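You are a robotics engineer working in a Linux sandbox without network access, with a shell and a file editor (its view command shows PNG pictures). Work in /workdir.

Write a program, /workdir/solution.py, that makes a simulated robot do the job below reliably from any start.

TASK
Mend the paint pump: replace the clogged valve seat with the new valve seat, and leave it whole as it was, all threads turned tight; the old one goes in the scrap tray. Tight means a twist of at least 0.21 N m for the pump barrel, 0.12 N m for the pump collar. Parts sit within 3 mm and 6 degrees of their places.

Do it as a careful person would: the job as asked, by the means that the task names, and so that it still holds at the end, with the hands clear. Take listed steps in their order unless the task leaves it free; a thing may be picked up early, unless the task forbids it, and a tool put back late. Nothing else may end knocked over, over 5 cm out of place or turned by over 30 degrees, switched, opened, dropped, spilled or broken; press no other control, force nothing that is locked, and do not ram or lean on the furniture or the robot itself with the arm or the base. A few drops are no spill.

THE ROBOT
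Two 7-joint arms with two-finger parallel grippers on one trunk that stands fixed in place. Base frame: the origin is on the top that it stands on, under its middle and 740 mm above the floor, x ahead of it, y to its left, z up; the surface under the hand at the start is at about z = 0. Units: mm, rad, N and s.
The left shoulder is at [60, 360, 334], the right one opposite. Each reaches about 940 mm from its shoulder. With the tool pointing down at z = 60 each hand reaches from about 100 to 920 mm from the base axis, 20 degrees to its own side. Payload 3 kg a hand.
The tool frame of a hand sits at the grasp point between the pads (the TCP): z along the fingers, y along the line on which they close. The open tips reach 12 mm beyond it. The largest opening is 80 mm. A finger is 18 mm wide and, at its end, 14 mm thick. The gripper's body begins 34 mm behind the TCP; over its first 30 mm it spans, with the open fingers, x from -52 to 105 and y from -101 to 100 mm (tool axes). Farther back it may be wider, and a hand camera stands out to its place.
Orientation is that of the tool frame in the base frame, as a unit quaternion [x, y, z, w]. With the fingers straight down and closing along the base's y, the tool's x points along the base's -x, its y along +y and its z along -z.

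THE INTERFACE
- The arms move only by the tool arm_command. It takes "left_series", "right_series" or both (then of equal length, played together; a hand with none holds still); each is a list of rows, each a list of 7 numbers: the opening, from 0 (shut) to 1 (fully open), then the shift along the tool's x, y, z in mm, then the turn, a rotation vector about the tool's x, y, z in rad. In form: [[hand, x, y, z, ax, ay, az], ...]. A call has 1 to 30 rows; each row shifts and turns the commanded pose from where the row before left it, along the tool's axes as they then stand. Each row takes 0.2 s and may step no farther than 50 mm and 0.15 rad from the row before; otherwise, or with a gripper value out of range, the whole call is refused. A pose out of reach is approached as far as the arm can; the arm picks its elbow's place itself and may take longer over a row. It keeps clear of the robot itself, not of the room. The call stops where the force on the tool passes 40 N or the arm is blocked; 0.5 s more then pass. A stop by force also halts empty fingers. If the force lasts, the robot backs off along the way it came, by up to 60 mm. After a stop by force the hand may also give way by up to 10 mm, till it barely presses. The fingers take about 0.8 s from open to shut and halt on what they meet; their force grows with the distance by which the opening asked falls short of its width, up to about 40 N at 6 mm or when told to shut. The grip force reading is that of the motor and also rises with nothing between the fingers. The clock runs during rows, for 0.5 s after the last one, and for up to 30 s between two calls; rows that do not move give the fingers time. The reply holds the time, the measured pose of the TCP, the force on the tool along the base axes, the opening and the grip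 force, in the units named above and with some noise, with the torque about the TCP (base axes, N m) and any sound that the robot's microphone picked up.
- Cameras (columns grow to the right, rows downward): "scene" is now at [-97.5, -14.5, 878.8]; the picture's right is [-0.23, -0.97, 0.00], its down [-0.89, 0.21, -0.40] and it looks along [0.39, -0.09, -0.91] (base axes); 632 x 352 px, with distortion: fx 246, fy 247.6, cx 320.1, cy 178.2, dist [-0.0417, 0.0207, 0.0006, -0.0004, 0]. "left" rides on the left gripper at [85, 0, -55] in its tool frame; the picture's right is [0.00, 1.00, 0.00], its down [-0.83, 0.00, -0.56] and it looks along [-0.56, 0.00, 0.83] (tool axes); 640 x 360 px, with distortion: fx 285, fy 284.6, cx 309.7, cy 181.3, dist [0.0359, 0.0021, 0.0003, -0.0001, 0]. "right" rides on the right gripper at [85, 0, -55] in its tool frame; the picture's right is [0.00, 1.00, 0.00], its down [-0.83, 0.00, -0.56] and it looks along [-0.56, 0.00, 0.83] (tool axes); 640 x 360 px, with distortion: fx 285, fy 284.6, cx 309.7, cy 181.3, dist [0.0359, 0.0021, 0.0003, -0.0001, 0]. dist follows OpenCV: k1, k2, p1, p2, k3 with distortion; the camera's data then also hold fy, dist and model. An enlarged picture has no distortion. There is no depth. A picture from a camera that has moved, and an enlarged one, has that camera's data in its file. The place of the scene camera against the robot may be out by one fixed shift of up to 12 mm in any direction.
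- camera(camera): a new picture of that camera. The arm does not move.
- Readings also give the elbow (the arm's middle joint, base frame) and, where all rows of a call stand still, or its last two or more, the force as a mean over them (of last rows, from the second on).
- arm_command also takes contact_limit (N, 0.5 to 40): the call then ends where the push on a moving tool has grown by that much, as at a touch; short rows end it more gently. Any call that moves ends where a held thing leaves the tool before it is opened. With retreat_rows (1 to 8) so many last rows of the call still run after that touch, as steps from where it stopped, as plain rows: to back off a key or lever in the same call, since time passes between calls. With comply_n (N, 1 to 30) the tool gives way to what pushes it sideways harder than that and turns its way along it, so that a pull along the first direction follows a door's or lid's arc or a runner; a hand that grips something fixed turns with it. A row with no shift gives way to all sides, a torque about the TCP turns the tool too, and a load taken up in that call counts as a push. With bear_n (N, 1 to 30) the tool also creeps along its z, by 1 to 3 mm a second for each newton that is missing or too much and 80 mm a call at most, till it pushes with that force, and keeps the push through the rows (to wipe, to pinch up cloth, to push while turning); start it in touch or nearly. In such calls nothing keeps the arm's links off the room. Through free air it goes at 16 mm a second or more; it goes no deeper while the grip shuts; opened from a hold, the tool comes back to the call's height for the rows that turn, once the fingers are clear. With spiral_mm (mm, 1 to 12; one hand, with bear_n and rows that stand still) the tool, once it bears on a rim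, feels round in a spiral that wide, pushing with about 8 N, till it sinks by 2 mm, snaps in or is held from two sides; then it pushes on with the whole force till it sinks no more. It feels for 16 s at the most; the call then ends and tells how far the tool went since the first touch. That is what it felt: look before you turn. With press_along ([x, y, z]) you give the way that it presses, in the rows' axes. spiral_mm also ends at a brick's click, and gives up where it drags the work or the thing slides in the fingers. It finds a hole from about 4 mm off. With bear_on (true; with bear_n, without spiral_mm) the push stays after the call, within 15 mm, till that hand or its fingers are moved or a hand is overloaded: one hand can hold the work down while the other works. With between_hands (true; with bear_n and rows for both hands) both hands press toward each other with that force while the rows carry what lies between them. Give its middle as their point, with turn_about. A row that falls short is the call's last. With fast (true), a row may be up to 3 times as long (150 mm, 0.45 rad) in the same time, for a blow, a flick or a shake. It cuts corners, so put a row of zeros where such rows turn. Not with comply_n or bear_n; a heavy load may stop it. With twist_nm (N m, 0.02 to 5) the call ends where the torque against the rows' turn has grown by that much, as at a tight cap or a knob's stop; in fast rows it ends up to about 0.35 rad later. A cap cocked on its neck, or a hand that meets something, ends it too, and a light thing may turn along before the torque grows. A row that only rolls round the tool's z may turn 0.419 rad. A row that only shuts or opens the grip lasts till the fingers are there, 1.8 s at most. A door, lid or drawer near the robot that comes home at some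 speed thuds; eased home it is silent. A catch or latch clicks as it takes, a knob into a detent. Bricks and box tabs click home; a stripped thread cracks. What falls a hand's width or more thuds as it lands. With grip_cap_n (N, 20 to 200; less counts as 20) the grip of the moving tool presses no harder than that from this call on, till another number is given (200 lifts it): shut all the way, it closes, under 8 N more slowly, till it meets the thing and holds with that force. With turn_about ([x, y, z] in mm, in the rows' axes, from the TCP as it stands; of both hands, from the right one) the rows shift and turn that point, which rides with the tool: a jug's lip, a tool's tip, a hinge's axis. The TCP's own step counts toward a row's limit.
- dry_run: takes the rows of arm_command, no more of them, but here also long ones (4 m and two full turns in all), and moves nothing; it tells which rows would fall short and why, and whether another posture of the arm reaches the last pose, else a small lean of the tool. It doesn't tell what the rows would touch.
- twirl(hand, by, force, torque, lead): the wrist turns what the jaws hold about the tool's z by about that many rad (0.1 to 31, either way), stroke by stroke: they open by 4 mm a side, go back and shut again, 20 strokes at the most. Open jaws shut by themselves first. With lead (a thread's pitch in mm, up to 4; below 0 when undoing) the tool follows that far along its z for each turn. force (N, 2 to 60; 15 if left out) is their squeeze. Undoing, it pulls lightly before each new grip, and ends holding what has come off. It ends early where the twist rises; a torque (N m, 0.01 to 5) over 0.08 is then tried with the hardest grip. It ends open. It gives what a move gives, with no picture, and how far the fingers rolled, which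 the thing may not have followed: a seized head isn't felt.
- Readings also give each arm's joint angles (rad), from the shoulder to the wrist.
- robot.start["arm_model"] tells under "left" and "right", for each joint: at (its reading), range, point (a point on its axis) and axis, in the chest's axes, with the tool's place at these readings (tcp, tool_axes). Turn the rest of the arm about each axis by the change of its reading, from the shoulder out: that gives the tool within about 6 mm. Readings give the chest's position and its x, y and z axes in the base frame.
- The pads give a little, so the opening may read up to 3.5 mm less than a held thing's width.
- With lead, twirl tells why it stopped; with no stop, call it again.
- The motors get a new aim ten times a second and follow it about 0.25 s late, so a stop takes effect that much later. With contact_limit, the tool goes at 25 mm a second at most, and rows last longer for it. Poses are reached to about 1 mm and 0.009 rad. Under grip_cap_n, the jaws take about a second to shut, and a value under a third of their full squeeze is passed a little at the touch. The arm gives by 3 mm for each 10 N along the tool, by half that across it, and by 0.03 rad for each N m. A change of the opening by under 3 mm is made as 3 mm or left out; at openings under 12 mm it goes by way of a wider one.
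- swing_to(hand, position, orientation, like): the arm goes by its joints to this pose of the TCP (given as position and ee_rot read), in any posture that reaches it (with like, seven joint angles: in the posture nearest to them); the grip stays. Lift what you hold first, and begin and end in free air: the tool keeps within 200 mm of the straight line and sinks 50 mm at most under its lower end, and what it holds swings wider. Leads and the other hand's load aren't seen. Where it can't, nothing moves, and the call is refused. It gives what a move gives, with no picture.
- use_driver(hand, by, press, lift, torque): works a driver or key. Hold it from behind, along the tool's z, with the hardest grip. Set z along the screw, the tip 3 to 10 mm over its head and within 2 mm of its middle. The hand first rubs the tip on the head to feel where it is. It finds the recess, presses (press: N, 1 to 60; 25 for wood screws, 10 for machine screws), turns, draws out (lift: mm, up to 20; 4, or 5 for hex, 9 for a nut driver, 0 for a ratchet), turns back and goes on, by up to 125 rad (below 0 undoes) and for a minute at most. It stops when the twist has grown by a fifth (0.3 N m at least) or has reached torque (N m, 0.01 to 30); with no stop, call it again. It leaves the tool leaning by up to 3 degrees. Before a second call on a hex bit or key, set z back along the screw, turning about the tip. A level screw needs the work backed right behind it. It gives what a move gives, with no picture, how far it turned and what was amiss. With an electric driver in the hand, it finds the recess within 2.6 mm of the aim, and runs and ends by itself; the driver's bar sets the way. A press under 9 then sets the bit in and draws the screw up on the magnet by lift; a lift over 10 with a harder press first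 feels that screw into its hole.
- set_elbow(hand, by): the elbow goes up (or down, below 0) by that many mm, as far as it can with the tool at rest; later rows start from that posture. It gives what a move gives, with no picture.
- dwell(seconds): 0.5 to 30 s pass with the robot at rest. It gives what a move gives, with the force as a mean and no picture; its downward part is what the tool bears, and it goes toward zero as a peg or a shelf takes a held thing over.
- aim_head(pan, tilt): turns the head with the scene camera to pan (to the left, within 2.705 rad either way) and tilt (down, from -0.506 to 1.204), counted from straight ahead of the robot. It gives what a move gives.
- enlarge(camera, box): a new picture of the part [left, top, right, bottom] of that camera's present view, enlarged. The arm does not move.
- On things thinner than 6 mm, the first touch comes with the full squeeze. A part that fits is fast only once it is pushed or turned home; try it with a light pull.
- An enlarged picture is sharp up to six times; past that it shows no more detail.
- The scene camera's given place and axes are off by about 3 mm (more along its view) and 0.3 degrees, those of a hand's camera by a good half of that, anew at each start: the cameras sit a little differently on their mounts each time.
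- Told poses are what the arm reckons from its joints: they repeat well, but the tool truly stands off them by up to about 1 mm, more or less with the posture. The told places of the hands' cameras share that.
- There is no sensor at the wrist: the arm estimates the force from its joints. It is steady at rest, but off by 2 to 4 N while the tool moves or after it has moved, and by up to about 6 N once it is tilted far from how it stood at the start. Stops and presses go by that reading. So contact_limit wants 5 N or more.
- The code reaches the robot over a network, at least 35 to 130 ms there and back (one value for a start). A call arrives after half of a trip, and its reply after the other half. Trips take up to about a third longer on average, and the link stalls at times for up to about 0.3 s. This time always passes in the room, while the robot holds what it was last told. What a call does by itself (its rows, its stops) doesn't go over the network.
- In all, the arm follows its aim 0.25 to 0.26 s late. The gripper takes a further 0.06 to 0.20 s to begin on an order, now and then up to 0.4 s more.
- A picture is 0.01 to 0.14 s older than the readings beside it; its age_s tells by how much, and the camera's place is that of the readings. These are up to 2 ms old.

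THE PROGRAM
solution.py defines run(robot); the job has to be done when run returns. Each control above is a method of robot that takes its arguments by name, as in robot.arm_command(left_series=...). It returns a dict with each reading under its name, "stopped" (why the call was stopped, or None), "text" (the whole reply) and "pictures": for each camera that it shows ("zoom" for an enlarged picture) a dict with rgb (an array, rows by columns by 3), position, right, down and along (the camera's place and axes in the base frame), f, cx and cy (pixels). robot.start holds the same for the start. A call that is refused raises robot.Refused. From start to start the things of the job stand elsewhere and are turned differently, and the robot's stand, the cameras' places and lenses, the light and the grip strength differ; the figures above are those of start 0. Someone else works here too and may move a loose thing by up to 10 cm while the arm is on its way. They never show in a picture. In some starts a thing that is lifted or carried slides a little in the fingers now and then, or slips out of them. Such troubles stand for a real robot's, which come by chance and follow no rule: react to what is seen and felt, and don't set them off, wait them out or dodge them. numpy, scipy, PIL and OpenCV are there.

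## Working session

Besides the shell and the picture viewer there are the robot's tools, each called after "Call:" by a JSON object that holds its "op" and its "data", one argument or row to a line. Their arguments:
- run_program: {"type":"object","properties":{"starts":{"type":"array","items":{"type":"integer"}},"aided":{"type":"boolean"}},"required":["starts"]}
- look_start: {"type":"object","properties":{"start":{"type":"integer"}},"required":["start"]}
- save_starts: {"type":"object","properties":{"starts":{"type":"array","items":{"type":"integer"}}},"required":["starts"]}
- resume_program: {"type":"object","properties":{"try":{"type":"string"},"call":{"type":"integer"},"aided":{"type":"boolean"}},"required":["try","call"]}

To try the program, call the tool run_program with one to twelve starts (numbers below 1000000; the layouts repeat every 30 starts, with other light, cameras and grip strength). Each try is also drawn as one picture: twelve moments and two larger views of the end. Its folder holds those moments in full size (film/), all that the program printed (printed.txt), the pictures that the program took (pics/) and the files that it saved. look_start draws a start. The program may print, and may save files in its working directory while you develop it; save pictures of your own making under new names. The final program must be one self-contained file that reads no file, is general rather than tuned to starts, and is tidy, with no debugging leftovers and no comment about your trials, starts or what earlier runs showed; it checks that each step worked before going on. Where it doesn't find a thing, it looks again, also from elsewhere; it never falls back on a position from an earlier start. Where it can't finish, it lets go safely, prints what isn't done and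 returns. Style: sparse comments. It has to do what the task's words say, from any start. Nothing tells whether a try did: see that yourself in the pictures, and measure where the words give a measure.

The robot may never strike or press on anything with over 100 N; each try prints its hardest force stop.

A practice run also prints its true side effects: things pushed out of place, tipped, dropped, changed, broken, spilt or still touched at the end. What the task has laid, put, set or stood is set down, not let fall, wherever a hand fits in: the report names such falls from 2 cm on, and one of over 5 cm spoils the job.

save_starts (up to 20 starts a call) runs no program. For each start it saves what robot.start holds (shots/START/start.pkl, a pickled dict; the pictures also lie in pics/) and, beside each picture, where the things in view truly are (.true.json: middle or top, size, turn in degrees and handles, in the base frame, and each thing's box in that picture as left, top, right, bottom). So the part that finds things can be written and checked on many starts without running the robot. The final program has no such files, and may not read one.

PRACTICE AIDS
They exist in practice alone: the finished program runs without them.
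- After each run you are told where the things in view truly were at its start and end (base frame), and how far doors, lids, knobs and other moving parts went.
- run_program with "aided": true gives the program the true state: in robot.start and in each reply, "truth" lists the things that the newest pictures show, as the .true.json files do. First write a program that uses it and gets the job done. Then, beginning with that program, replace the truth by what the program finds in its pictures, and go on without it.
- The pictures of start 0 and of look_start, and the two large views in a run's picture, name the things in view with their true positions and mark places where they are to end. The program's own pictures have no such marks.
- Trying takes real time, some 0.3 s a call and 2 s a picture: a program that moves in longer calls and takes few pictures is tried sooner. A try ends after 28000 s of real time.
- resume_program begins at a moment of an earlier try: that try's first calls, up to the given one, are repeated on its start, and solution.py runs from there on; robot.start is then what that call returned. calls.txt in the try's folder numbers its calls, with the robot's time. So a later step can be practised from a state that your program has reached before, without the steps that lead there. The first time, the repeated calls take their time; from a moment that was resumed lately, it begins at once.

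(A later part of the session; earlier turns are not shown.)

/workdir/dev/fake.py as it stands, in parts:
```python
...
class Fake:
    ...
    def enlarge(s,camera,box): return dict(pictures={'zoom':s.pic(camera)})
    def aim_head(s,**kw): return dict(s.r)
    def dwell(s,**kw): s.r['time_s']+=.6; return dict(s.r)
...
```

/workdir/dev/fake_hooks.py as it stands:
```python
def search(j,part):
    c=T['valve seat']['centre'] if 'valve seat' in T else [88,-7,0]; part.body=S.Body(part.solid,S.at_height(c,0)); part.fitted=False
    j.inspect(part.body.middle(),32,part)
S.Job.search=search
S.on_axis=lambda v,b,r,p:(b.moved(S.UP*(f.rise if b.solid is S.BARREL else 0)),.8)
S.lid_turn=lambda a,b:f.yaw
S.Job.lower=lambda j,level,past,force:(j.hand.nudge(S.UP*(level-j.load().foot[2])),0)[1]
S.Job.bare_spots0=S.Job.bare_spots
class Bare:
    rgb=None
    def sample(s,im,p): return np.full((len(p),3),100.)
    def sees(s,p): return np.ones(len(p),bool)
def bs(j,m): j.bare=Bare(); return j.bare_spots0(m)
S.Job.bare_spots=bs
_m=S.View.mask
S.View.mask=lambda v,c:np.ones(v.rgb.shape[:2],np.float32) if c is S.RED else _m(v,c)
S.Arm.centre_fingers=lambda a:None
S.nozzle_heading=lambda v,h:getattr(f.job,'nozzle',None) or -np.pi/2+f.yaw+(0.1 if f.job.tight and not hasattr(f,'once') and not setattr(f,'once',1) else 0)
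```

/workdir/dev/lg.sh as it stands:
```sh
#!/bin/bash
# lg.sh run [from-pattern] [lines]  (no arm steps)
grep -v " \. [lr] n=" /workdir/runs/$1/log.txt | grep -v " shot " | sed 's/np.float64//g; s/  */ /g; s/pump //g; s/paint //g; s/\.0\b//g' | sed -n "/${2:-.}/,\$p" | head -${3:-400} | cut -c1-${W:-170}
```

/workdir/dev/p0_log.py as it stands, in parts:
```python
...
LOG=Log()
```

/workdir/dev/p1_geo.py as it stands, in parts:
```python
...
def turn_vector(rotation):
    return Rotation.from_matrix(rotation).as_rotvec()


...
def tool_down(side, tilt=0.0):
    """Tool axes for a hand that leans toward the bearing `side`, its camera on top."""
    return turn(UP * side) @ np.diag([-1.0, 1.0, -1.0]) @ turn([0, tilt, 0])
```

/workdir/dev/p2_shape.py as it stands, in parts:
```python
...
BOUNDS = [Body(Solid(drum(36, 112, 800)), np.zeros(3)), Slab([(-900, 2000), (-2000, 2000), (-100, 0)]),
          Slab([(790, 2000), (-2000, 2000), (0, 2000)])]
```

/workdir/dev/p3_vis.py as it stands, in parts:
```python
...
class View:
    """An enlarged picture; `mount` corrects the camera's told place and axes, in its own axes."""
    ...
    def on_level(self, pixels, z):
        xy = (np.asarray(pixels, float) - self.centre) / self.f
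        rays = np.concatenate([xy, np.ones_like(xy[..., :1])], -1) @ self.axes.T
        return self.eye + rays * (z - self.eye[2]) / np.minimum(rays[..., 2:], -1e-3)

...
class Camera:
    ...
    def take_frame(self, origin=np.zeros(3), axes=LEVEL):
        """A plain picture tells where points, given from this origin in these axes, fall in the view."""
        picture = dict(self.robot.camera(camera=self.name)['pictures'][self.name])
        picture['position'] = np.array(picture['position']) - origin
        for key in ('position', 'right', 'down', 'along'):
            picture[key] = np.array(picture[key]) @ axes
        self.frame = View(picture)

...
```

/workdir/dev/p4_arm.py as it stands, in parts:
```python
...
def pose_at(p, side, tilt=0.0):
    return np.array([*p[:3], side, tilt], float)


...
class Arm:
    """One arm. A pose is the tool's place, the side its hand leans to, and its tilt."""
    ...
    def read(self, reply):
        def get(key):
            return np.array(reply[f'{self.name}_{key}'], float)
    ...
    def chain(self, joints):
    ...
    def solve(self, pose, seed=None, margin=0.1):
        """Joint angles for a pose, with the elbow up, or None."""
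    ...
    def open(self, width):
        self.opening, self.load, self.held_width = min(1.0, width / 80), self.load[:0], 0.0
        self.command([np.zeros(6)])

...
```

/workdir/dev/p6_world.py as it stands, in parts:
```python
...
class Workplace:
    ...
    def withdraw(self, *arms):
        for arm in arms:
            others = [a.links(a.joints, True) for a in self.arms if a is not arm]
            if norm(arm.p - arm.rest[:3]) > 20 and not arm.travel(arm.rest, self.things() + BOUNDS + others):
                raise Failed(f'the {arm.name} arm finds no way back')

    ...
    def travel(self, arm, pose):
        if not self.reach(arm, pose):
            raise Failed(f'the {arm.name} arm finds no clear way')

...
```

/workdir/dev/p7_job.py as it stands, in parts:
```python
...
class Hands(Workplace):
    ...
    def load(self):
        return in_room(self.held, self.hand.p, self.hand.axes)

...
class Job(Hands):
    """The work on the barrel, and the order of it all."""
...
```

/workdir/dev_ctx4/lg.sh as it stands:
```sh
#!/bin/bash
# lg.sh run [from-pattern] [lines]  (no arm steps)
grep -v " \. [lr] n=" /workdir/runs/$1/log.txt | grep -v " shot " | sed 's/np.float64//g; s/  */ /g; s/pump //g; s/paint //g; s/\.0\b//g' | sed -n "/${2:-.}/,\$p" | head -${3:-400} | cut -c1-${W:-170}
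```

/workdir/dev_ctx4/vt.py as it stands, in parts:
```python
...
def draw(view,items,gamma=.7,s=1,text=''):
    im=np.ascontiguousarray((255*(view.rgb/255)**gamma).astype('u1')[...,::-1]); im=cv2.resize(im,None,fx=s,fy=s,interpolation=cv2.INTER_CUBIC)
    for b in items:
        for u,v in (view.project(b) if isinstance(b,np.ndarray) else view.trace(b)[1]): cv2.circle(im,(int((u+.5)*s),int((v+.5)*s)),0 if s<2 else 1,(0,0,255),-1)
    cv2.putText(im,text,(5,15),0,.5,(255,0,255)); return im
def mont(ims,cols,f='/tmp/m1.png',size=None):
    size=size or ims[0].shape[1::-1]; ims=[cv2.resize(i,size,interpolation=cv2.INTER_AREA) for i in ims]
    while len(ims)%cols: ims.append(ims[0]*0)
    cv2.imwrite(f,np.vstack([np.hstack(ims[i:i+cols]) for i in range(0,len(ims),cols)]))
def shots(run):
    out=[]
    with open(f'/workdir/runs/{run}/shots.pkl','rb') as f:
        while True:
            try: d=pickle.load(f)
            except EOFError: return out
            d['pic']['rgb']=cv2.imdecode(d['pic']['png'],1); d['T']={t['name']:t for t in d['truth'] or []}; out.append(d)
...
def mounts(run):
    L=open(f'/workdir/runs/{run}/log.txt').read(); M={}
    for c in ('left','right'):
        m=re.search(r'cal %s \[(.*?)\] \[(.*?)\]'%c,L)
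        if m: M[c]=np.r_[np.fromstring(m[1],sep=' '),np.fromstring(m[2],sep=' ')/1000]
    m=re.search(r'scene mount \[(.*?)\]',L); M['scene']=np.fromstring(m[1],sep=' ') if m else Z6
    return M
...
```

View /workdir/runs/028_start10/film.png

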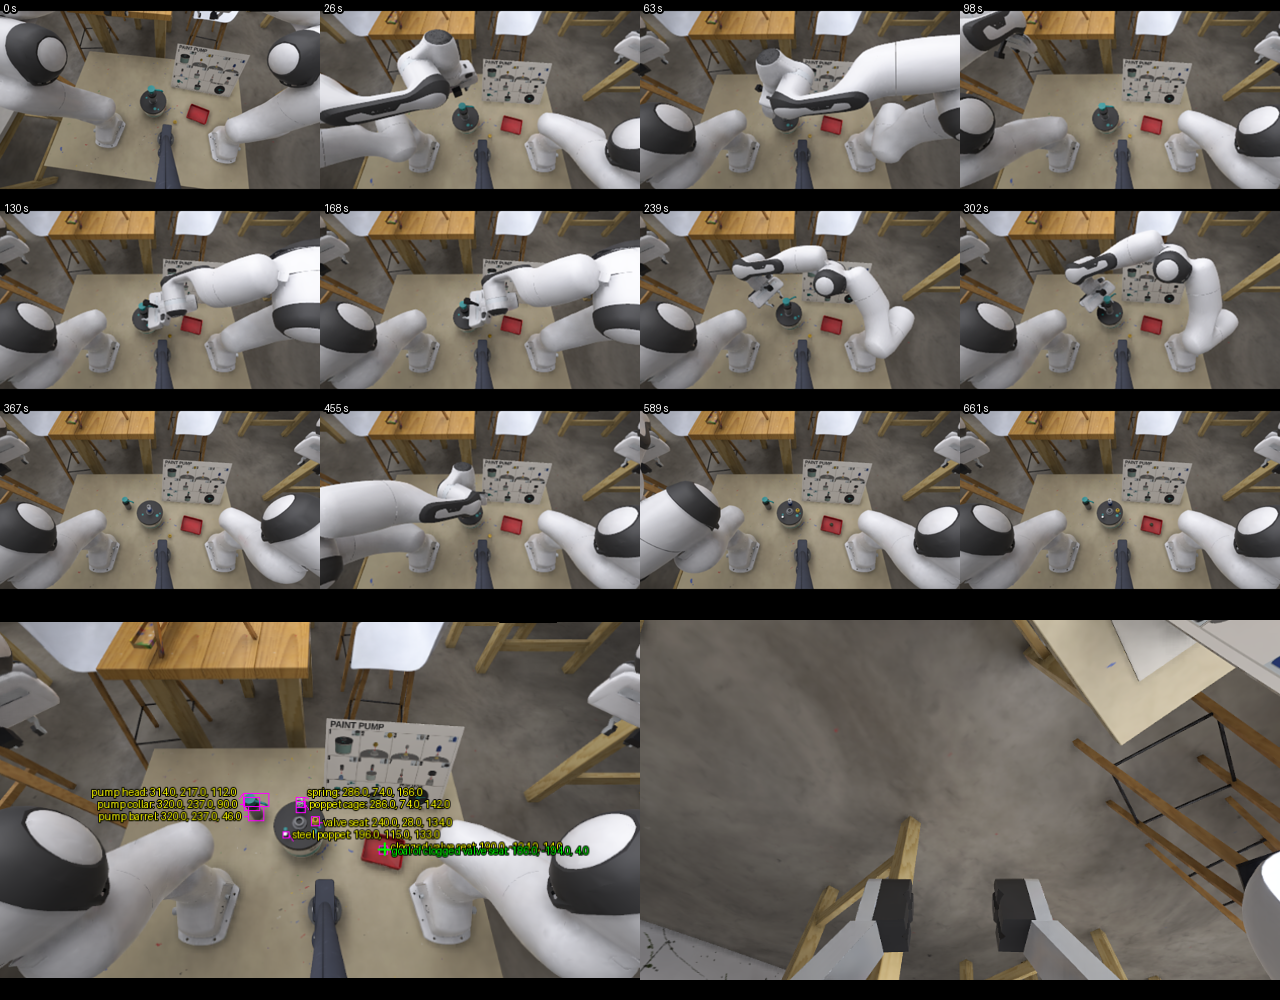

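```bash
cd /workdir && python3 - <<'E'
import json,glob
for n in range(20):
    T={}
    for f in glob.glob(f'shots/{n}/pics/*.true.json'):
        d=json.load(open(f)); d=d if isinstance(d,list) else d.get('things',d)
        for t in d: T[t['name']]=t
    skip=('pump','valve','scrap','steel','poppet','spring')
    print(n,[(k,t.get('centre') or t.get('middle') or t.get('top'),t.get('size')) for k,t in T.items() if not k.startswith(skip)])
E
python3 - <<'E'
exec(open('/workdir/dev/vt.py').read())
S=shots('028_start10')
T={}
for s in S: T.update(s['T'])
for k,t in T.items():
    if not k.startswith(('pump','valve','scrap','steel','poppet','spring','clog')): print(t)
E
```

```text
0 [('leaflet', [615.0, 11.0, 133.0], [420.0, 193.0, 265.0]), ('paint tub', [350.0, 100.0, 72.0], [158.0, 158.0, 144.0])]
1 [('leaflet', [589.0, -190.0, 133.0], [420.0, 193.0, 265.0]), ('easel back leg', [903.0, 250.0, 553.0], None), ('table easel', [916.0, 398.0, 605.0], [310.0, 187.0, 520.0])]
2 [('leaflet', [531.0, 25.0, 133.0], [420.0, 193.0, 265.0]), ('table easel', [866.0, 448.0, 605.0], [310.0, 187.0, 520.0]), ('easel back leg', [853.0, 301.0, 553.0], None)]
3 [('leaflet', [604.0, 67.0, 133.0], [420.0, 193.0, 265.0]), ('paint tub', [350.0, 150.0, 72.0], [158.0, 158.0, 144.0])]
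4 [('leaflet', [499.0, -31.0, 133.0], [420.0, 193.0, 265.0]), ('paint tub', [300.0, 150.0, 72.0], [158.0, 158.0, 144.0]), ('easel back leg', [903.0, 351.0, 553.0], None), ('table easel', [916.0, 498.0, 605.0], [310.0, 187.0, 520.0])]
5 [('leaflet', [630.0, -155.0, 133.0], [420.0, 193.0, 265.0]), ('easel back leg', [953.0, 300.0, 553.0], None), ('paint tub', [350.0, 100.0, 72.0], [158.0, 158.0, 144.0]), ('table easel', [966.0, 448.0, 605.0], [310.0, 187.0, 520.0])]
6 [('leaflet', [562.0, -113.0, 133.0], [420.0, 193.0, 265.0])]
7 [('leaflet', [639.0, -36.0, 133.0], [420.0, 193.0, 265.0])]
8 [('leaflet', [612.0, -47.0, 133.0], [420.0, 193.0, 265.0]), ('easel back leg', [953.0, 301.0, 553.0], None), ('table easel', [966.0, 448.0, 605.0], [310.0, 187.0, 520.0])]
9 [('leaflet', [582.0, -235.0, 133.0], [420.0, 193.0, 265.0]), ('easel back leg', [953.0, 301.0, 553.0], None), ('paint tub', [350.0, 100.0, 72.0], [158.0, 158.0, 144.0])]
10 [('leaflet', [451.0, -212.0, 133.0], [420.0, 193.0, 265.0])]
11 [('leaflet', [572.0, -69.0, 133.0], [420.0, 193.0, 265.0])]
12 [('leaflet', [532.0, -7.0, 133.0], [420.0, 193.0, 265.0]), ('paint tub', [300.0, 150.0, 72.0], [158.0, 158.0, 144.0])]
13 [('leaflet', [602.0, -3.0, 133.0], [420.0, 193.0, 265.0])]
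14 [('leaflet', [509.0, -181.0, 133.0], [420.0, 193.0, 265.0]), ('paint tub', [300.0, 150.0, 72.0], [158.0, 158.0, 144.0])]
15 [('leaflet', [616.0, -71.0, 133.0], [420.0, 193.0, 265.0])]
16 [('easel back leg', [853.0, 301.0, 553.0], None), ('leaflet', [461.0, -194.0, 133.0], [420.0, 193.0, 265.0]), ('table easel', [866.0, 448.0, 605.0], [310.0, 187.0, 520.0])]
17 [('leaflet', [555.0, 61.0, 133.0], [420.0, 193.0, 265.0]), ('paint tub', [300.0, 150.0, 72.0], [158.0, 158.0, 144.0])]
18 [('leaflet', [557.0, -15.0, 133.0], [420.0, 193.0, 265.0]), ('paint tub', [300.0, 150.0, 72.0], [158.0, 158.0, 144.0])]
19 [('leaflet', [590.0, -70.0, 133.0], [420.0, 193.0, 265.0]), ('paint tub', [350.0, 150.0, 72.0], [158.0, 158.0, 144.0])]
{'name': 'paint tub', 'centre': [235.0, 75.0, 72.0], 'size': [158.0, 158.0, 144.0], 'yaw': -48.0, 'tilt': 0, 'foot_top_z': [0.0, 144.0]}
{'name': 'leaflet', 'centre': [451.0, -212.0, 133.0], 'size': [420.0, 193.0, 265.0], 'yaw': -94.0, 'tilt': 0, 'foot_top_z': [0.0, 265.0]}
```

View /workdir/runs/028_start10/film/08_367s.png

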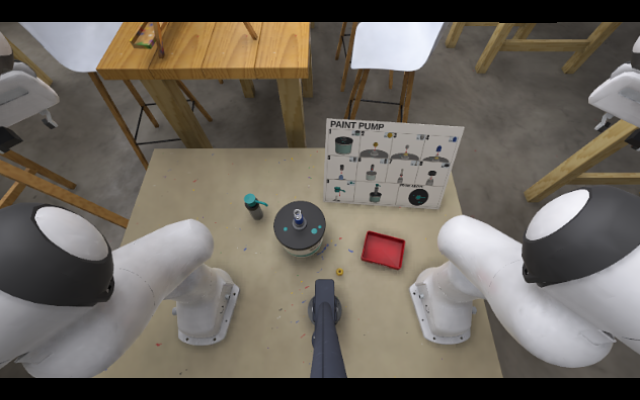

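```bash
cd /workdir && cat dev/build.py && cat > dev/x20.py <<'E'

def run(robot):
    job = Job(robot)
    L, R = job.arms
    job.withdraw(L, R)
    r = robot.dwell(seconds=0.5)
    LOG(r['text'])
    for k, (pan, tilt) in enumerate(((0, 0.6), (1.0, 0.6), (-1.0, 0.6), (1.6, 0.7), (-1.6, 0.7))):
        robot.aim_head(pan=pan, tilt=tilt)
        job.scene.take_frame()
        LOG.tag = f'room {pan} {tilt}'
        job.scene.enlarge(job.scene.frame.eye + 500 * job.scene.frame.axes[:, 2], 1000)
    robot.aim_head(pan=0, tilt=1.1)
    def rows_to(arm, poses):
        p, axes, rows = arm.p, arm.axes, []
        for pose in poses:
            a = tool_down(*pose[3:])
            rows.append([1.0, *((pose[:3] - p) @ axes), *turn_vector(axes.T @ a)])
            p, axes = pose[:3], a
        return [[float(v) for v in r] for r in rows]
    R.travel(pose_at([450, -100, 450], 0), BOUNDS)
    data = []
    def probe(arm, other, poses):
        r = robot.dry_run(**{arm.name + '_series': rows_to(arm, poses)})
        LOG('DRY', arm.name, poses[-1], other.joints, {k: v for k, v in r.items() if k not in ('text', 'pictures')} if not data else '', r['text'][:420])
        data.append((arm.name, poses, other.joints.copy(), arm.joints.copy(), r['text']))
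    for by in (0, -60, 60):
        if by:
            L.read(robot.set_elbow(hand='left', by=by))
        r = robot.dwell(seconds=0.5); L.read(r)
        LOG('left', L.joints, r['left_elbow'])
        for z in (250, 350, 470):
            for goal in ([150, 250], [280, 330]):
                probe(R, L, [pose_at(p, 0) for p in np.linspace([450, -100, z], [*goal, z], 25)])
    pickle.dump(data, open('dry.pkl', 'wb'))
    for k, (side, tilt) in enumerate(((np.pi, 0.5), )):
        pass
E
python3 dev/build.py x20
```

```text
# usage: build.py [final] [extra files...] -> solution.py
import sys,os,re
a=sys.argv[1:]; final=a[:1]==['final']; a=a[final:]
names=['p1_geo']+([] if final else ['p0_log'])+['p2_shape','p3_vis','p4_arm','p5_find','p6_world','p7_job']
s=''.join(open(f'/workdir/dev/{n}.py').read() for n in names+a if os.path.exists(f'/workdir/dev/{n}.py'))
if final: s='\n'.join(l for l in s.split('\n') if not l.rstrip().endswith('# debug')).rstrip()+'\n'; assert 'LOG' not in s
compile(s,'s','exec'); open('/workdir/solution.py','w').write(s); print(len(s.split('\n')),'lines')
1944 lines
```

Call:
{"op": "run_program", "data": {
  "starts": [10],
  "aided": true
}}

```text
start 10: the program ran to its end; ended at 42 s after 48 calls; force stops 0; side effects: none; picture: runs/029_start10/film.png
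truly, at the start (base frame, mm): valve seat middle [116.0, -48.0, 10.0], turned -39.0 degrees; pump barrel middle [200.0, 100.0, 178.0], turned -90.0 degrees; pump collar middle [200.0, 100.0, 222.0], turned -90.0 degrees; pump head middle [200.0, 79.0, 270.0], turned -90.0 degrees; pump scrap top [186.0, -194.0, 4.0], turned -106.0 degrees; leaflet middle [451.0, -212.0, 133.0], turned -94.0 degrees
truly, at the end (base frame, mm): valve seat middle [116.0, -48.0, 10.0], turned -39.0 degrees; pump barrel middle [200.0, 100.0, 178.0], turned -90.0 degrees; pump collar middle [200.0, 100.0, 222.0], turned -90.0 degrees; pump head middle [200.0, 79.0, 270.0], turned -90.0 degrees; pump scrap top [186.0, -194.0, 4.0], turned -106.0 degrees; leaflet middle [451.0, -212.0, 133.0], turned -94.0 degrees
```

```bash
cd /workdir && grep -v " \. [lr] n=" runs/029_start10/log.txt | cut -c1-520 | head -70; rm -f /tmp/m1.png; python3 - <<'E'
exec(open('/workdir/dev/vt.py').read())
S=shots('029_start10')
mont([draw(View(s['pic']),[],text=s['tag']) for s in S],2,size=(700,390))
E
```

```text
   9.9 time_s: 12.1
left_position: [299.4, 630.1, 450.1]
left_ee_rot: [-0.383, 0.924, 0.0, -0.001]
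left_force: [0.9, -1.1, 0.5]
left_mean force: [0.9, -1.05, 0.47]
left_ft_torque: [0.12, 0.13, 0.01]
left_grip_width: 80.0
left_gripper_force: 0.0
left_joint angles: [-0.428, -0.668, -0.314, 2.358, -0.194, 1.431, 0.136]
left_elbow: [-72.9, 327.9, 631.1]
right_position: [299.9, -629.5, 450.7]
right_ee_rot: [0.382, 0.924, 0.0, -0.001]
right_force: [0.9, -0.8, -1.3]
right_mean force: [0.87, -0.78, -1.46]
right_ft_torque: [0.18, -0.05, 0.01]
right_grip_width: 80.0
right_gripper_force: 0.0
right_joint angles: [-0.337, -0.688, -0.375, 2.353, -0.239, 1.445, 0.182]
right_elbow: [-82.9, -341.9, 627.0]
chest position: [0.0, 0.1, 334.0]
chest axes: [[1.0, 0.0, 0.0], [0.0, 1.0, 0.0], [0.0, 0.0, 1.0]]
head pan, tilt: [0.127, 1.197]
   9.9     shot 0 scene room 0 0.6
   9.9     shot 1 scene room 1.0 0.6
   9.9     shot 2 scene room -1.0 0.6
   9.9     shot 3 scene room 1.6 0.7
   9.9     shot 4 scene room -1.6 0.7
  31.9 left [-0.43 -0.67 -0.31  2.36 -0.19  1.43  0.14] [-72.9, 327.9, 631.1]
  31.9 DRY right [150. 250. 250.   0.   0.] [-0.43 -0.67 -0.31  2.36 -0.19  1.43  0.14] {'stopped': None, 'right hand would fall short': 'row 22, 23, 24, 25 (row 22: the arm would meet the other arm; short by 6.0 mm and 0.0 rad; no clear posture reaches the last pose from here)', 'truth': [{'name': 'leaflet', 'centre': [451.0, -212.0, 133.0], 'size': [420.0, 193.0, 265.0], 'yaw': -94.0, 'tilt': 0, 'foot_top_z': [0.0, 265.0]}]} right hand would fall short: row 22, 23, 24, 25 (row 22: the arm would meet the other arm
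  31.9 DRY right [280. 330. 250.   0.   0.] [-0.43 -0.67 -0.31  2.36 -0.19  1.43  0.14]  every row is in reach
  31.9 DRY right [150. 250. 350.   0.   0.] [-0.43 -0.67 -0.31  2.36 -0.19  1.43  0.14]  right hand would fall short: row 23, 24, 25 (row 23: the arm would meet the other arm; short by 10.0 mm and 0.0 rad; no clear posture reaches the last pose from here)
  31.9 DRY right [280. 330. 350.   0.   0.] [-0.43 -0.67 -0.31  2.36 -0.19  1.43  0.14]  every row is in reach
  31.9 DRY right [150. 250. 470.   0.   0.] [-0.43 -0.67 -0.31  2.36 -0.19  1.43  0.14]  every row is in reach
  31.9 DRY right [280. 330. 470.   0.   0.] [-0.43 -0.67 -0.31  2.36 -0.19  1.43  0.14]  every row is in reach
  31.9 left [ 0.22 -0.94 -0.71  2.32 -0.55  1.61  0.51] [-139.9, 460.9, 571.9]
  31.9 DRY right [150. 250. 250.   0.   0.] [ 0.22 -0.94 -0.71  2.32 -0.55  1.61  0.51]  right hand would fall short: row 24, 25 (row 24: the arm would meet the other arm; short by 22.0 mm and 0.0 rad; no clear posture reaches the last pose from here)
  31.9 DRY right [280. 330. 250.   0.   0.] [ 0.22 -0.94 -0.71  2.32 -0.55  1.61  0.51]  every row is in reach
  31.9 DRY right [150. 250. 350.   0.   0.] [ 0.22 -0.94 -0.71  2.32 -0.55  1.61  0.51]  right hand would fall short: row 25 (row 25: the arm would meet the other arm; short by 18.0 mm and 0.0 rad; no clear posture reaches the last pose from here; it does with the tool turned by [-0.192, 0.192, 0.0] rad about the base axes)
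  31.9 DRY right [280. 330. 350.   0.   0.] [ 0.22 -0.94 -0.71  2.32 -0.55  1.61  0.51]  every row is in reach
  31.9 DRY right [150. 250. 470.   0.   0.] [ 0.22 -0.94 -0.71  2.32 -0.55  1.61  0.51]  every row is in reach
  31.9 DRY right [280. 330. 470.   0.   0.] [ 0.22 -0.94 -0.71  2.32 -0.55  1.61  0.51]  every row is in reach
  31.9 left [-0.35 -0.68 -0.37  2.35 -0.23  1.44  0.17] [-81.2, 339.1, 628.0]
  31.9 DRY right [150. 250. 250.   0.   0.] [-0.35 -0.68 -0.37  2.35 -0.23  1.44  0.17]  right hand would fall short: row 22, 23, 24, 25 (row 22: the arm would meet the other arm; short by 6.0 mm and 0.0 rad; no clear posture reaches the last pose from here)
  31.9 DRY right [280. 330. 250.   0.   0.] [-0.35 -0.68 -0.37  2.35 -0.23  1.44  0.17]  every row is in reach
  31.9 DRY right [150. 250. 350.   0.   0.] [-0.35 -0.68 -0.37  2.35 -0.23  1.44  0.17]  right hand would fall short: row 23, 24, 25 (row 23: the arm would meet the other arm; short by 11.0 mm and 0.0 rad; no clear posture reaches the last pose from here)
  31.9 DRY right [280. 330. 350.   0.   0.] [-0.35 -0.68 -0.37  2.35 -0.23  1.44  0.17]  every row is in reach
  31.9 DRY right [150. 250. 470.   0.   0.] [-0.35 -0.68 -0.37  2.35 -0.23  1.44  0.17]  every row is in reach
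  31.9 DRY right [280. 330. 470.   0.   0.] [-0.35 -0.68 -0.37  2.35 -0.23  1.44  0.17]  every row is in reach
```

View /tmp/m1.png

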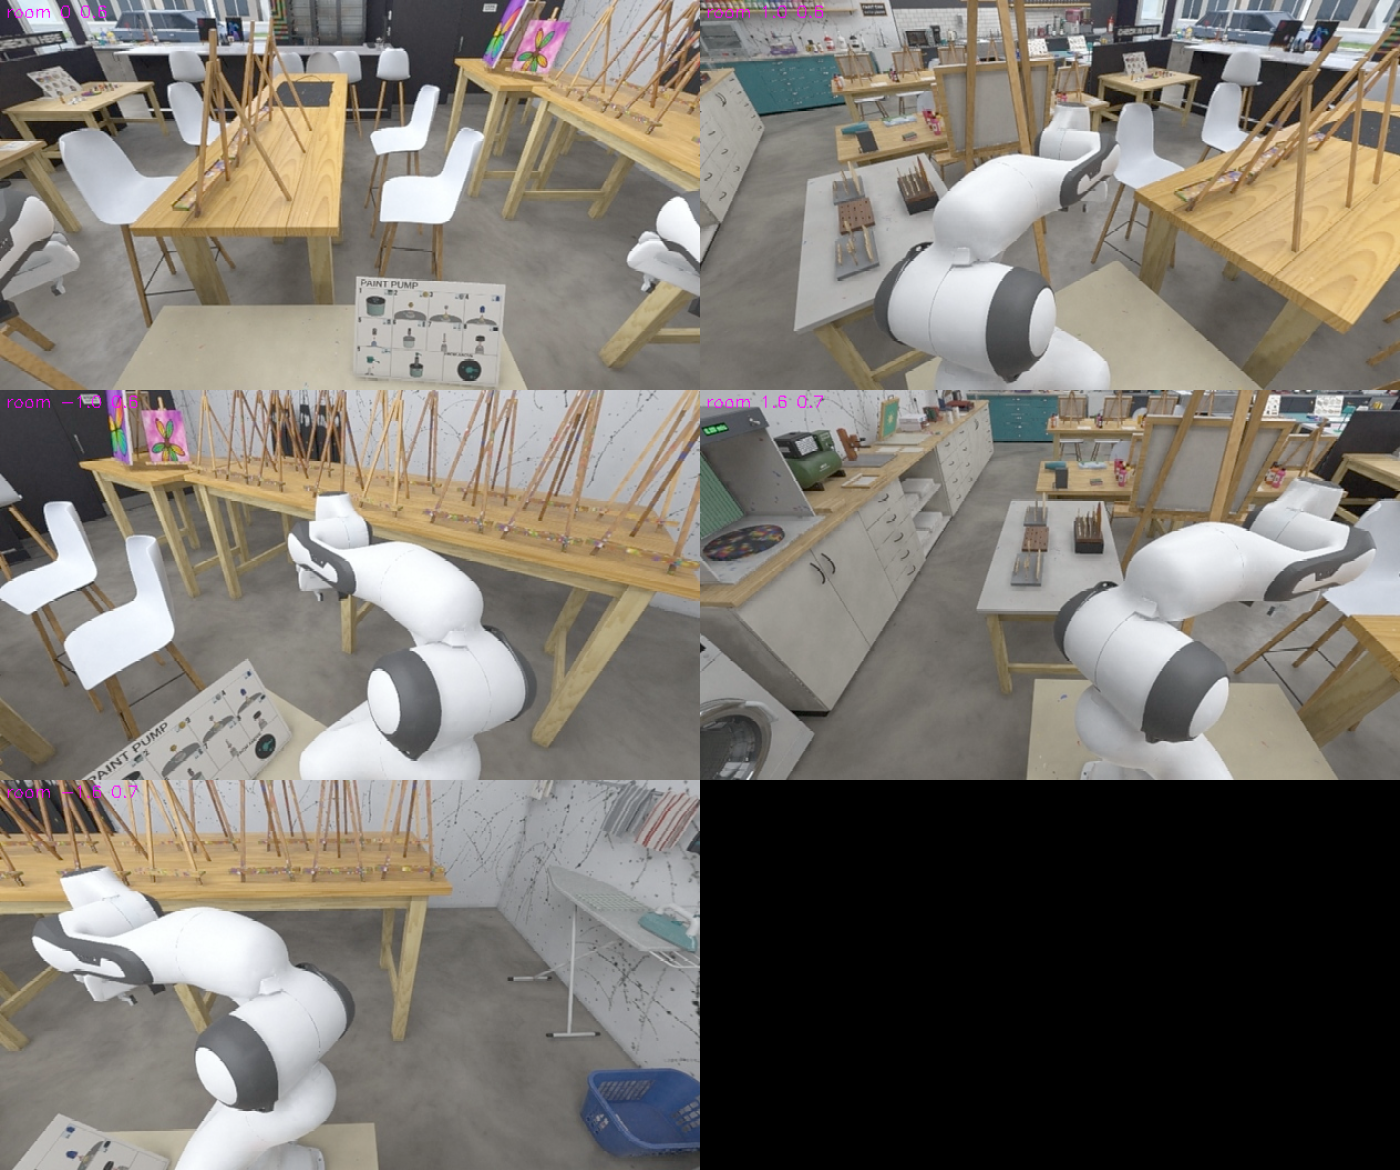

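```bash
cd /workdir && cat dev/fake.py | head -120; python3 - <<'E'
exec(open('/workdir/dev/vt.py').read())
S=shots('029_start10')
v=View(S[0]['pic']); k=v.size/np.array([700,390])
print('bar table', v.on_level(np.array([[133,228],[338,229]])*k,345), 'bench', v.on_level(np.array([[163,305],[350,304]])*k,0))
class FR:
    def __init__(s,n): s.start=pickle.load(open(f'/workdir/shots/{n}/start.pkl','rb'))
    def camera(s,camera): return s.start
class L_: 
    def shot(*a): pass
r=FR(4); L,R=Arm(r,'left'),Arm(r,'right')
def ik3(a,pose,q3):
    q=a.solve(pose,margin=0); goal=tool_down(*pose[3:])
    for t in np.linspace(q[2],q3,20):
        q[2]=t
        for _ in range(10):
            p,ax,pv,ln=a.chain(q); miss=np.r_[(pose[:3]-p)/300,turn_vector(goal@ax.T)]
            J=np.vstack([np.cross(ln,p-pv).T/300,ln.T]); J[:,2]=0; q+=np.linalg.pinv(J)@miss
    return q
for a,pose,q3 in ((L,L.rest,0.61),(R,pose_at([346.7,122.4,469.5],-0.07),0.51),(L,pose_at([121.5,-71.2,91.3],np.radians(-75.4),np.radians(34)),0.95),(R,R.rest,0.5),(R,R.rest,0)):
    q=ik3(a,pose,q3); print(a.name,q,'\n',a.chain(q)[2][[1,2,3,5,6]].round())
E
grep " r n=" runs/028_start10/log.txt | awk '$1<512' | tail -1
```

```text
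"""Kinematic stand-in with stubbed vision, to catch crashes and planning failures. usage: fake.py starts..."""
import pickle,json,sys,numpy as np,time,importlib.util,os,traceback
from scipy.spatial.transform import Rotation as Rot
from multiprocessing import Pool
spec=importlib.util.spec_from_file_location('sol','/workdir/solution.py'); S=importlib.util.module_from_spec(spec); spec.loader.exec_module(S)
class Fake:
    class Refused(Exception): pass
    def __init__(s,n):
        s.start=pickle.load(open(f'/workdir/shots/{n}/start.pkl','rb')); s.T={t['name']:t for c in ('left','right','scene') for t in json.load(open(f'/workdir/shots/{n}/pics/000_{c}.true.json'))['things']}
        s.r=dict(s.start); s.r['text']=''; s.n=0; s.A={}; s.A={k:S.Arm(s,k) for k in ('left','right')}; s.rise=0; s.w={}; s.yaw=0; s.home=False
    def arm_command(s,**kw):
        for side in ('left','right'):
          if side+'_series' not in kw: continue
          rows=kw[side+'_series']; a=s.A[side]; assert len(rows)<=30
          p,R,q=a.p,a.axes,a.joints; s0=a.pose[3]
          for w in rows:
            assert np.linalg.norm(w[1:4])<=50 and np.linalg.norm(w[4:])<=.15,w
            p=p+R@np.array(w[1:4]); R=R@Rot.from_rotvec(w[4:]).as_matrix()
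            s.r.update({side+'_position':p.tolist(),side+'_ee_rot':Rot.from_matrix(R).as_quat().tolist()}); a.read(s.r)
            q2=a.solve(a.pose,q,0)
            if q2 is None: print('no ik',side,a.pose)
            else: q=q2
            if not w[0] and s.w.get(side)==38 and S.norm((p-s.job.tub.foot)[:2])<8 and p[2]<228: r=s.rise+S.wrap(a.pose[3]-s0)*3/S.TAU; s.yaw+=min(r,0)*S.TAU/3 if not (s.home and r>0) else r*S.TAU/3; s.home|=r<-1e-3; s.rise=0 if s.home else float(np.clip(r,0,9.5))
            s0=a.pose[3]
          if rows[-1][0]: s.w.pop(side,0)
          elif side not in s.w: s.w[side]=min((S.norm(t.body.at(np.mean(t.band))-p),t.width) for t in s.job.parts if t.body)[1]
          s.r.update({side+'_grip_width':s.w.get(side,rows[-1][0]*80),side+'_joint angles':q.tolist()}); a.read(s.r)
        s.n+=1; s.r['time_s']+=.2*len(rows)+.6
        return dict(s.r)
    def pic(s,camera):
        p=dict(s.start['pictures'][camera])
        if camera in s.A:
            a=s.A[camera]; L=a.camera.frame; p.update(position=a.p+a.axes@L.eye,right=a.axes@L.axes[:,0],down=a.axes@L.axes[:,1],along=a.axes@L.axes[:,2])
        return p
    def camera(s,camera): return dict(pictures={camera:s.pic(camera)})
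    def enlarge(s,camera,box): return dict(pictures={'zoom':s.pic(camera)})
    def aim_head(s,**kw): return dict(s.r)
    def dwell(s,**kw): s.r['time_s']+=.6; return dict(s.r)
def one(n):
    os.makedirs(f'/tmp/fake/{n}',exist_ok=True); os.chdir(f'/tmp/fake/{n}')
    for f in ('log.txt','shots.pkl'):
        if os.path.exists(f): os.remove(f)
    f=Fake(n); t=time.time(); T=f.T
    S.LOG.shot=lambda *a:None
    S.find_tub=lambda v:S.at_height((T.get('paint tub') or T['pump barrel'])['centre'],0)
    hl=np.radians(T['leaflet']['yaw']+90); S.find_leaflet=lambda v:(S.at_height(T['leaflet']['centre'],0)-96.5*S.toward(hl),hl)
    tr=T.get('pump scrap') or T['scrap tray']; S.find_tray=lambda v:(S.at_height(tr.get('centre') or tr['top'],0),np.radians(tr['yaw']))
    S.nozzle_heading=lambda v,h:getattr(f.job,'nozzle',None) or -np.pi/2
    S.fit=lambda scene,spread,r=0:(list(scene(np.zeros(len(spread)))),np.zeros(len(spread)))[1]
    S.View.match=lambda v,b,shifts=np.zeros((1,3)),slack=0:.8-.001*np.linalg.norm(shifts,axis=1)-.01*abs(np.sin(S.lean(b.axes)))
    S.Job.likeness=lambda j,v,p,b:.8
    exec(open('/workdir/dev/fake_hooks.py').read(),dict(S=S,f=f,T=T,np=np))
    try: f.job=S.Job(f); f.job.run(); out='ok'
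    except Exception as e: out='ERR '+' | '.join(l.strip() for l in traceback.format_exc().split('\n')[-12:] if l.strip() and not set(l.strip())<=set('~^'))[-200:]
    return f"{n} {out} calls {f.n} sim {f.r['time_s']:.0f} cpu {time.time()-t:.0f} "+' '.join(' '.join(l[12:].split()).replace('.','').replace('[0 0 0]','')[:150] for l in open('log.txt') if 'PLAN' in l or 'TROUBLE' in l)
if __name__=='__main__':
    with Pool(min(os.cpu_count(),10),maxtasksperchild=1) as P:
        for o in P.imap(one,map(int,sys.argv[1:])): print(o,flush=True)
bar table [[622.57 671.35 345.  ]
 [618.33  48.21 345.  ]] bench [[600.04 694.58   0.  ]
 [604.68  14.24   0.  ]]
left [-1.71 -0.82  0.61  2.34  0.43  1.52 -0.5 ] 
 [[ 60. 360. 334.]
 [ 91. 132. 550.]
 [132. 184. 600.]
 [275. 546. 657.]
 [300. 630. 550.]]
right [ 0.52 -0.    0.51  1.72  0.    1.43  1.1 ] 
 [[  60. -360.  334.]
 [  59. -361.  650.]
 [ 101. -290.  650.]
 [ 302.   47.  677.]
 [ 347.  122.  570.]]
left [ 0.48  0.68  0.95  2.14 -0.47  1.26  0.47] 
 [[  60.  360.  334.]
 [ 237.  269.  579.]
 [ 239.  192.  549.]
 [ 172. -110.  307.]
 [ 136. -125.  174.]]
right [-1.53 -0.74  0.5   2.35  0.33  1.48 -0.39] 
 [[  60. -360.  334.]
 [  51. -147.  567.]
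 [  93. -199.  616.]
 [ 266. -548.  657.]
 [ 300. -630.  550.]]
right [-0.84 -0.63  0.    2.36 -0.    1.41 -0.06] 
 [[  60. -360.  334.]
 [ -63. -221.  590.]
 [ -19. -271.  638.]
 [ 242. -564.  657.]
 [ 300. -630.  550.]]
 449.2     . r n=2 p=[ 299.9 -630.2  450.2] s=[-44.9  -0.1] w=29.3 f=[ 2.3 -0.1  0.2] tz=0.06 q3=-0.29  ['hardest press of base, trunk or arm so far: 34 N', 'stops so far: 5']
```

```bash
cd /workdir && rm -f /tmp/m1.png; python3 - <<'E'
exec(open('/workdir/dev/vt.py').read())
ims=[]
for run in ('028_start0','028_start10','028_start2'):
    S=shots(run); M=mounts(run)
    for s in S:
        if s['tag']=='cap':
            v=View(s['pic'],M[s['cam']]); ims.append(draw(v,[],text=f"{run} {s['t']} {s['T']['pump head']['yaw']}"))
mont(ims,3,size=(480,270))
for run in ('028_start0','028_start4'):
    S=[s for s in shots(run) if s['tag']=='barrel'][-8:]
    print([(s['T']['pump barrel']['yaw']-s['T']['paint tub']['yaw'],s['T']['pump collar']['yaw']-s['T']['pump barrel']['yaw'],s['T']['paint tub']['yaw']) for s in S])
E
dev/lg.sh 028_start4 | grep twist | tail -7
```

```text
[(122.0, 0.0, -88.0), (-27.0, 0.0, -88.0), (197.0, 0.0, -89.0), (175.0, 0.0, -89.0), (154.0, 0.0, -89.0), (149.0, 0.0, -96.0), (151.0, 0.0, -87.0), (149.0, 0.0, -92.0)]
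[(227.0, 0.0, -88.0), (205.0, 0.0, -88.0), (186.0, 0.0, -90.0), (177.0, 0.0, -94.0), (177.0, 0.0, -99.0), (178.0, 0.0, -105.0), (183.0, 0.0, -90.0), (180.0, 0.0, -94.0)]
1093.4 twist -0.39 [-6.8 1.9 9.1]
1106.8 twist -0.19 [-6.1 3.6 9.3]
1117.5 twist 0.14 [-5.6 5.9 14.9]
1129.2 twist 0.18 [-5.2 -0.9 10.5]
1142 twist 0.22 [-3.8 3.9 10.8]
1155.8 twist -0.13 [ 0. 0.2 -9.5]
1166 twist 0.03 [0.3 1.1 4.5]
```

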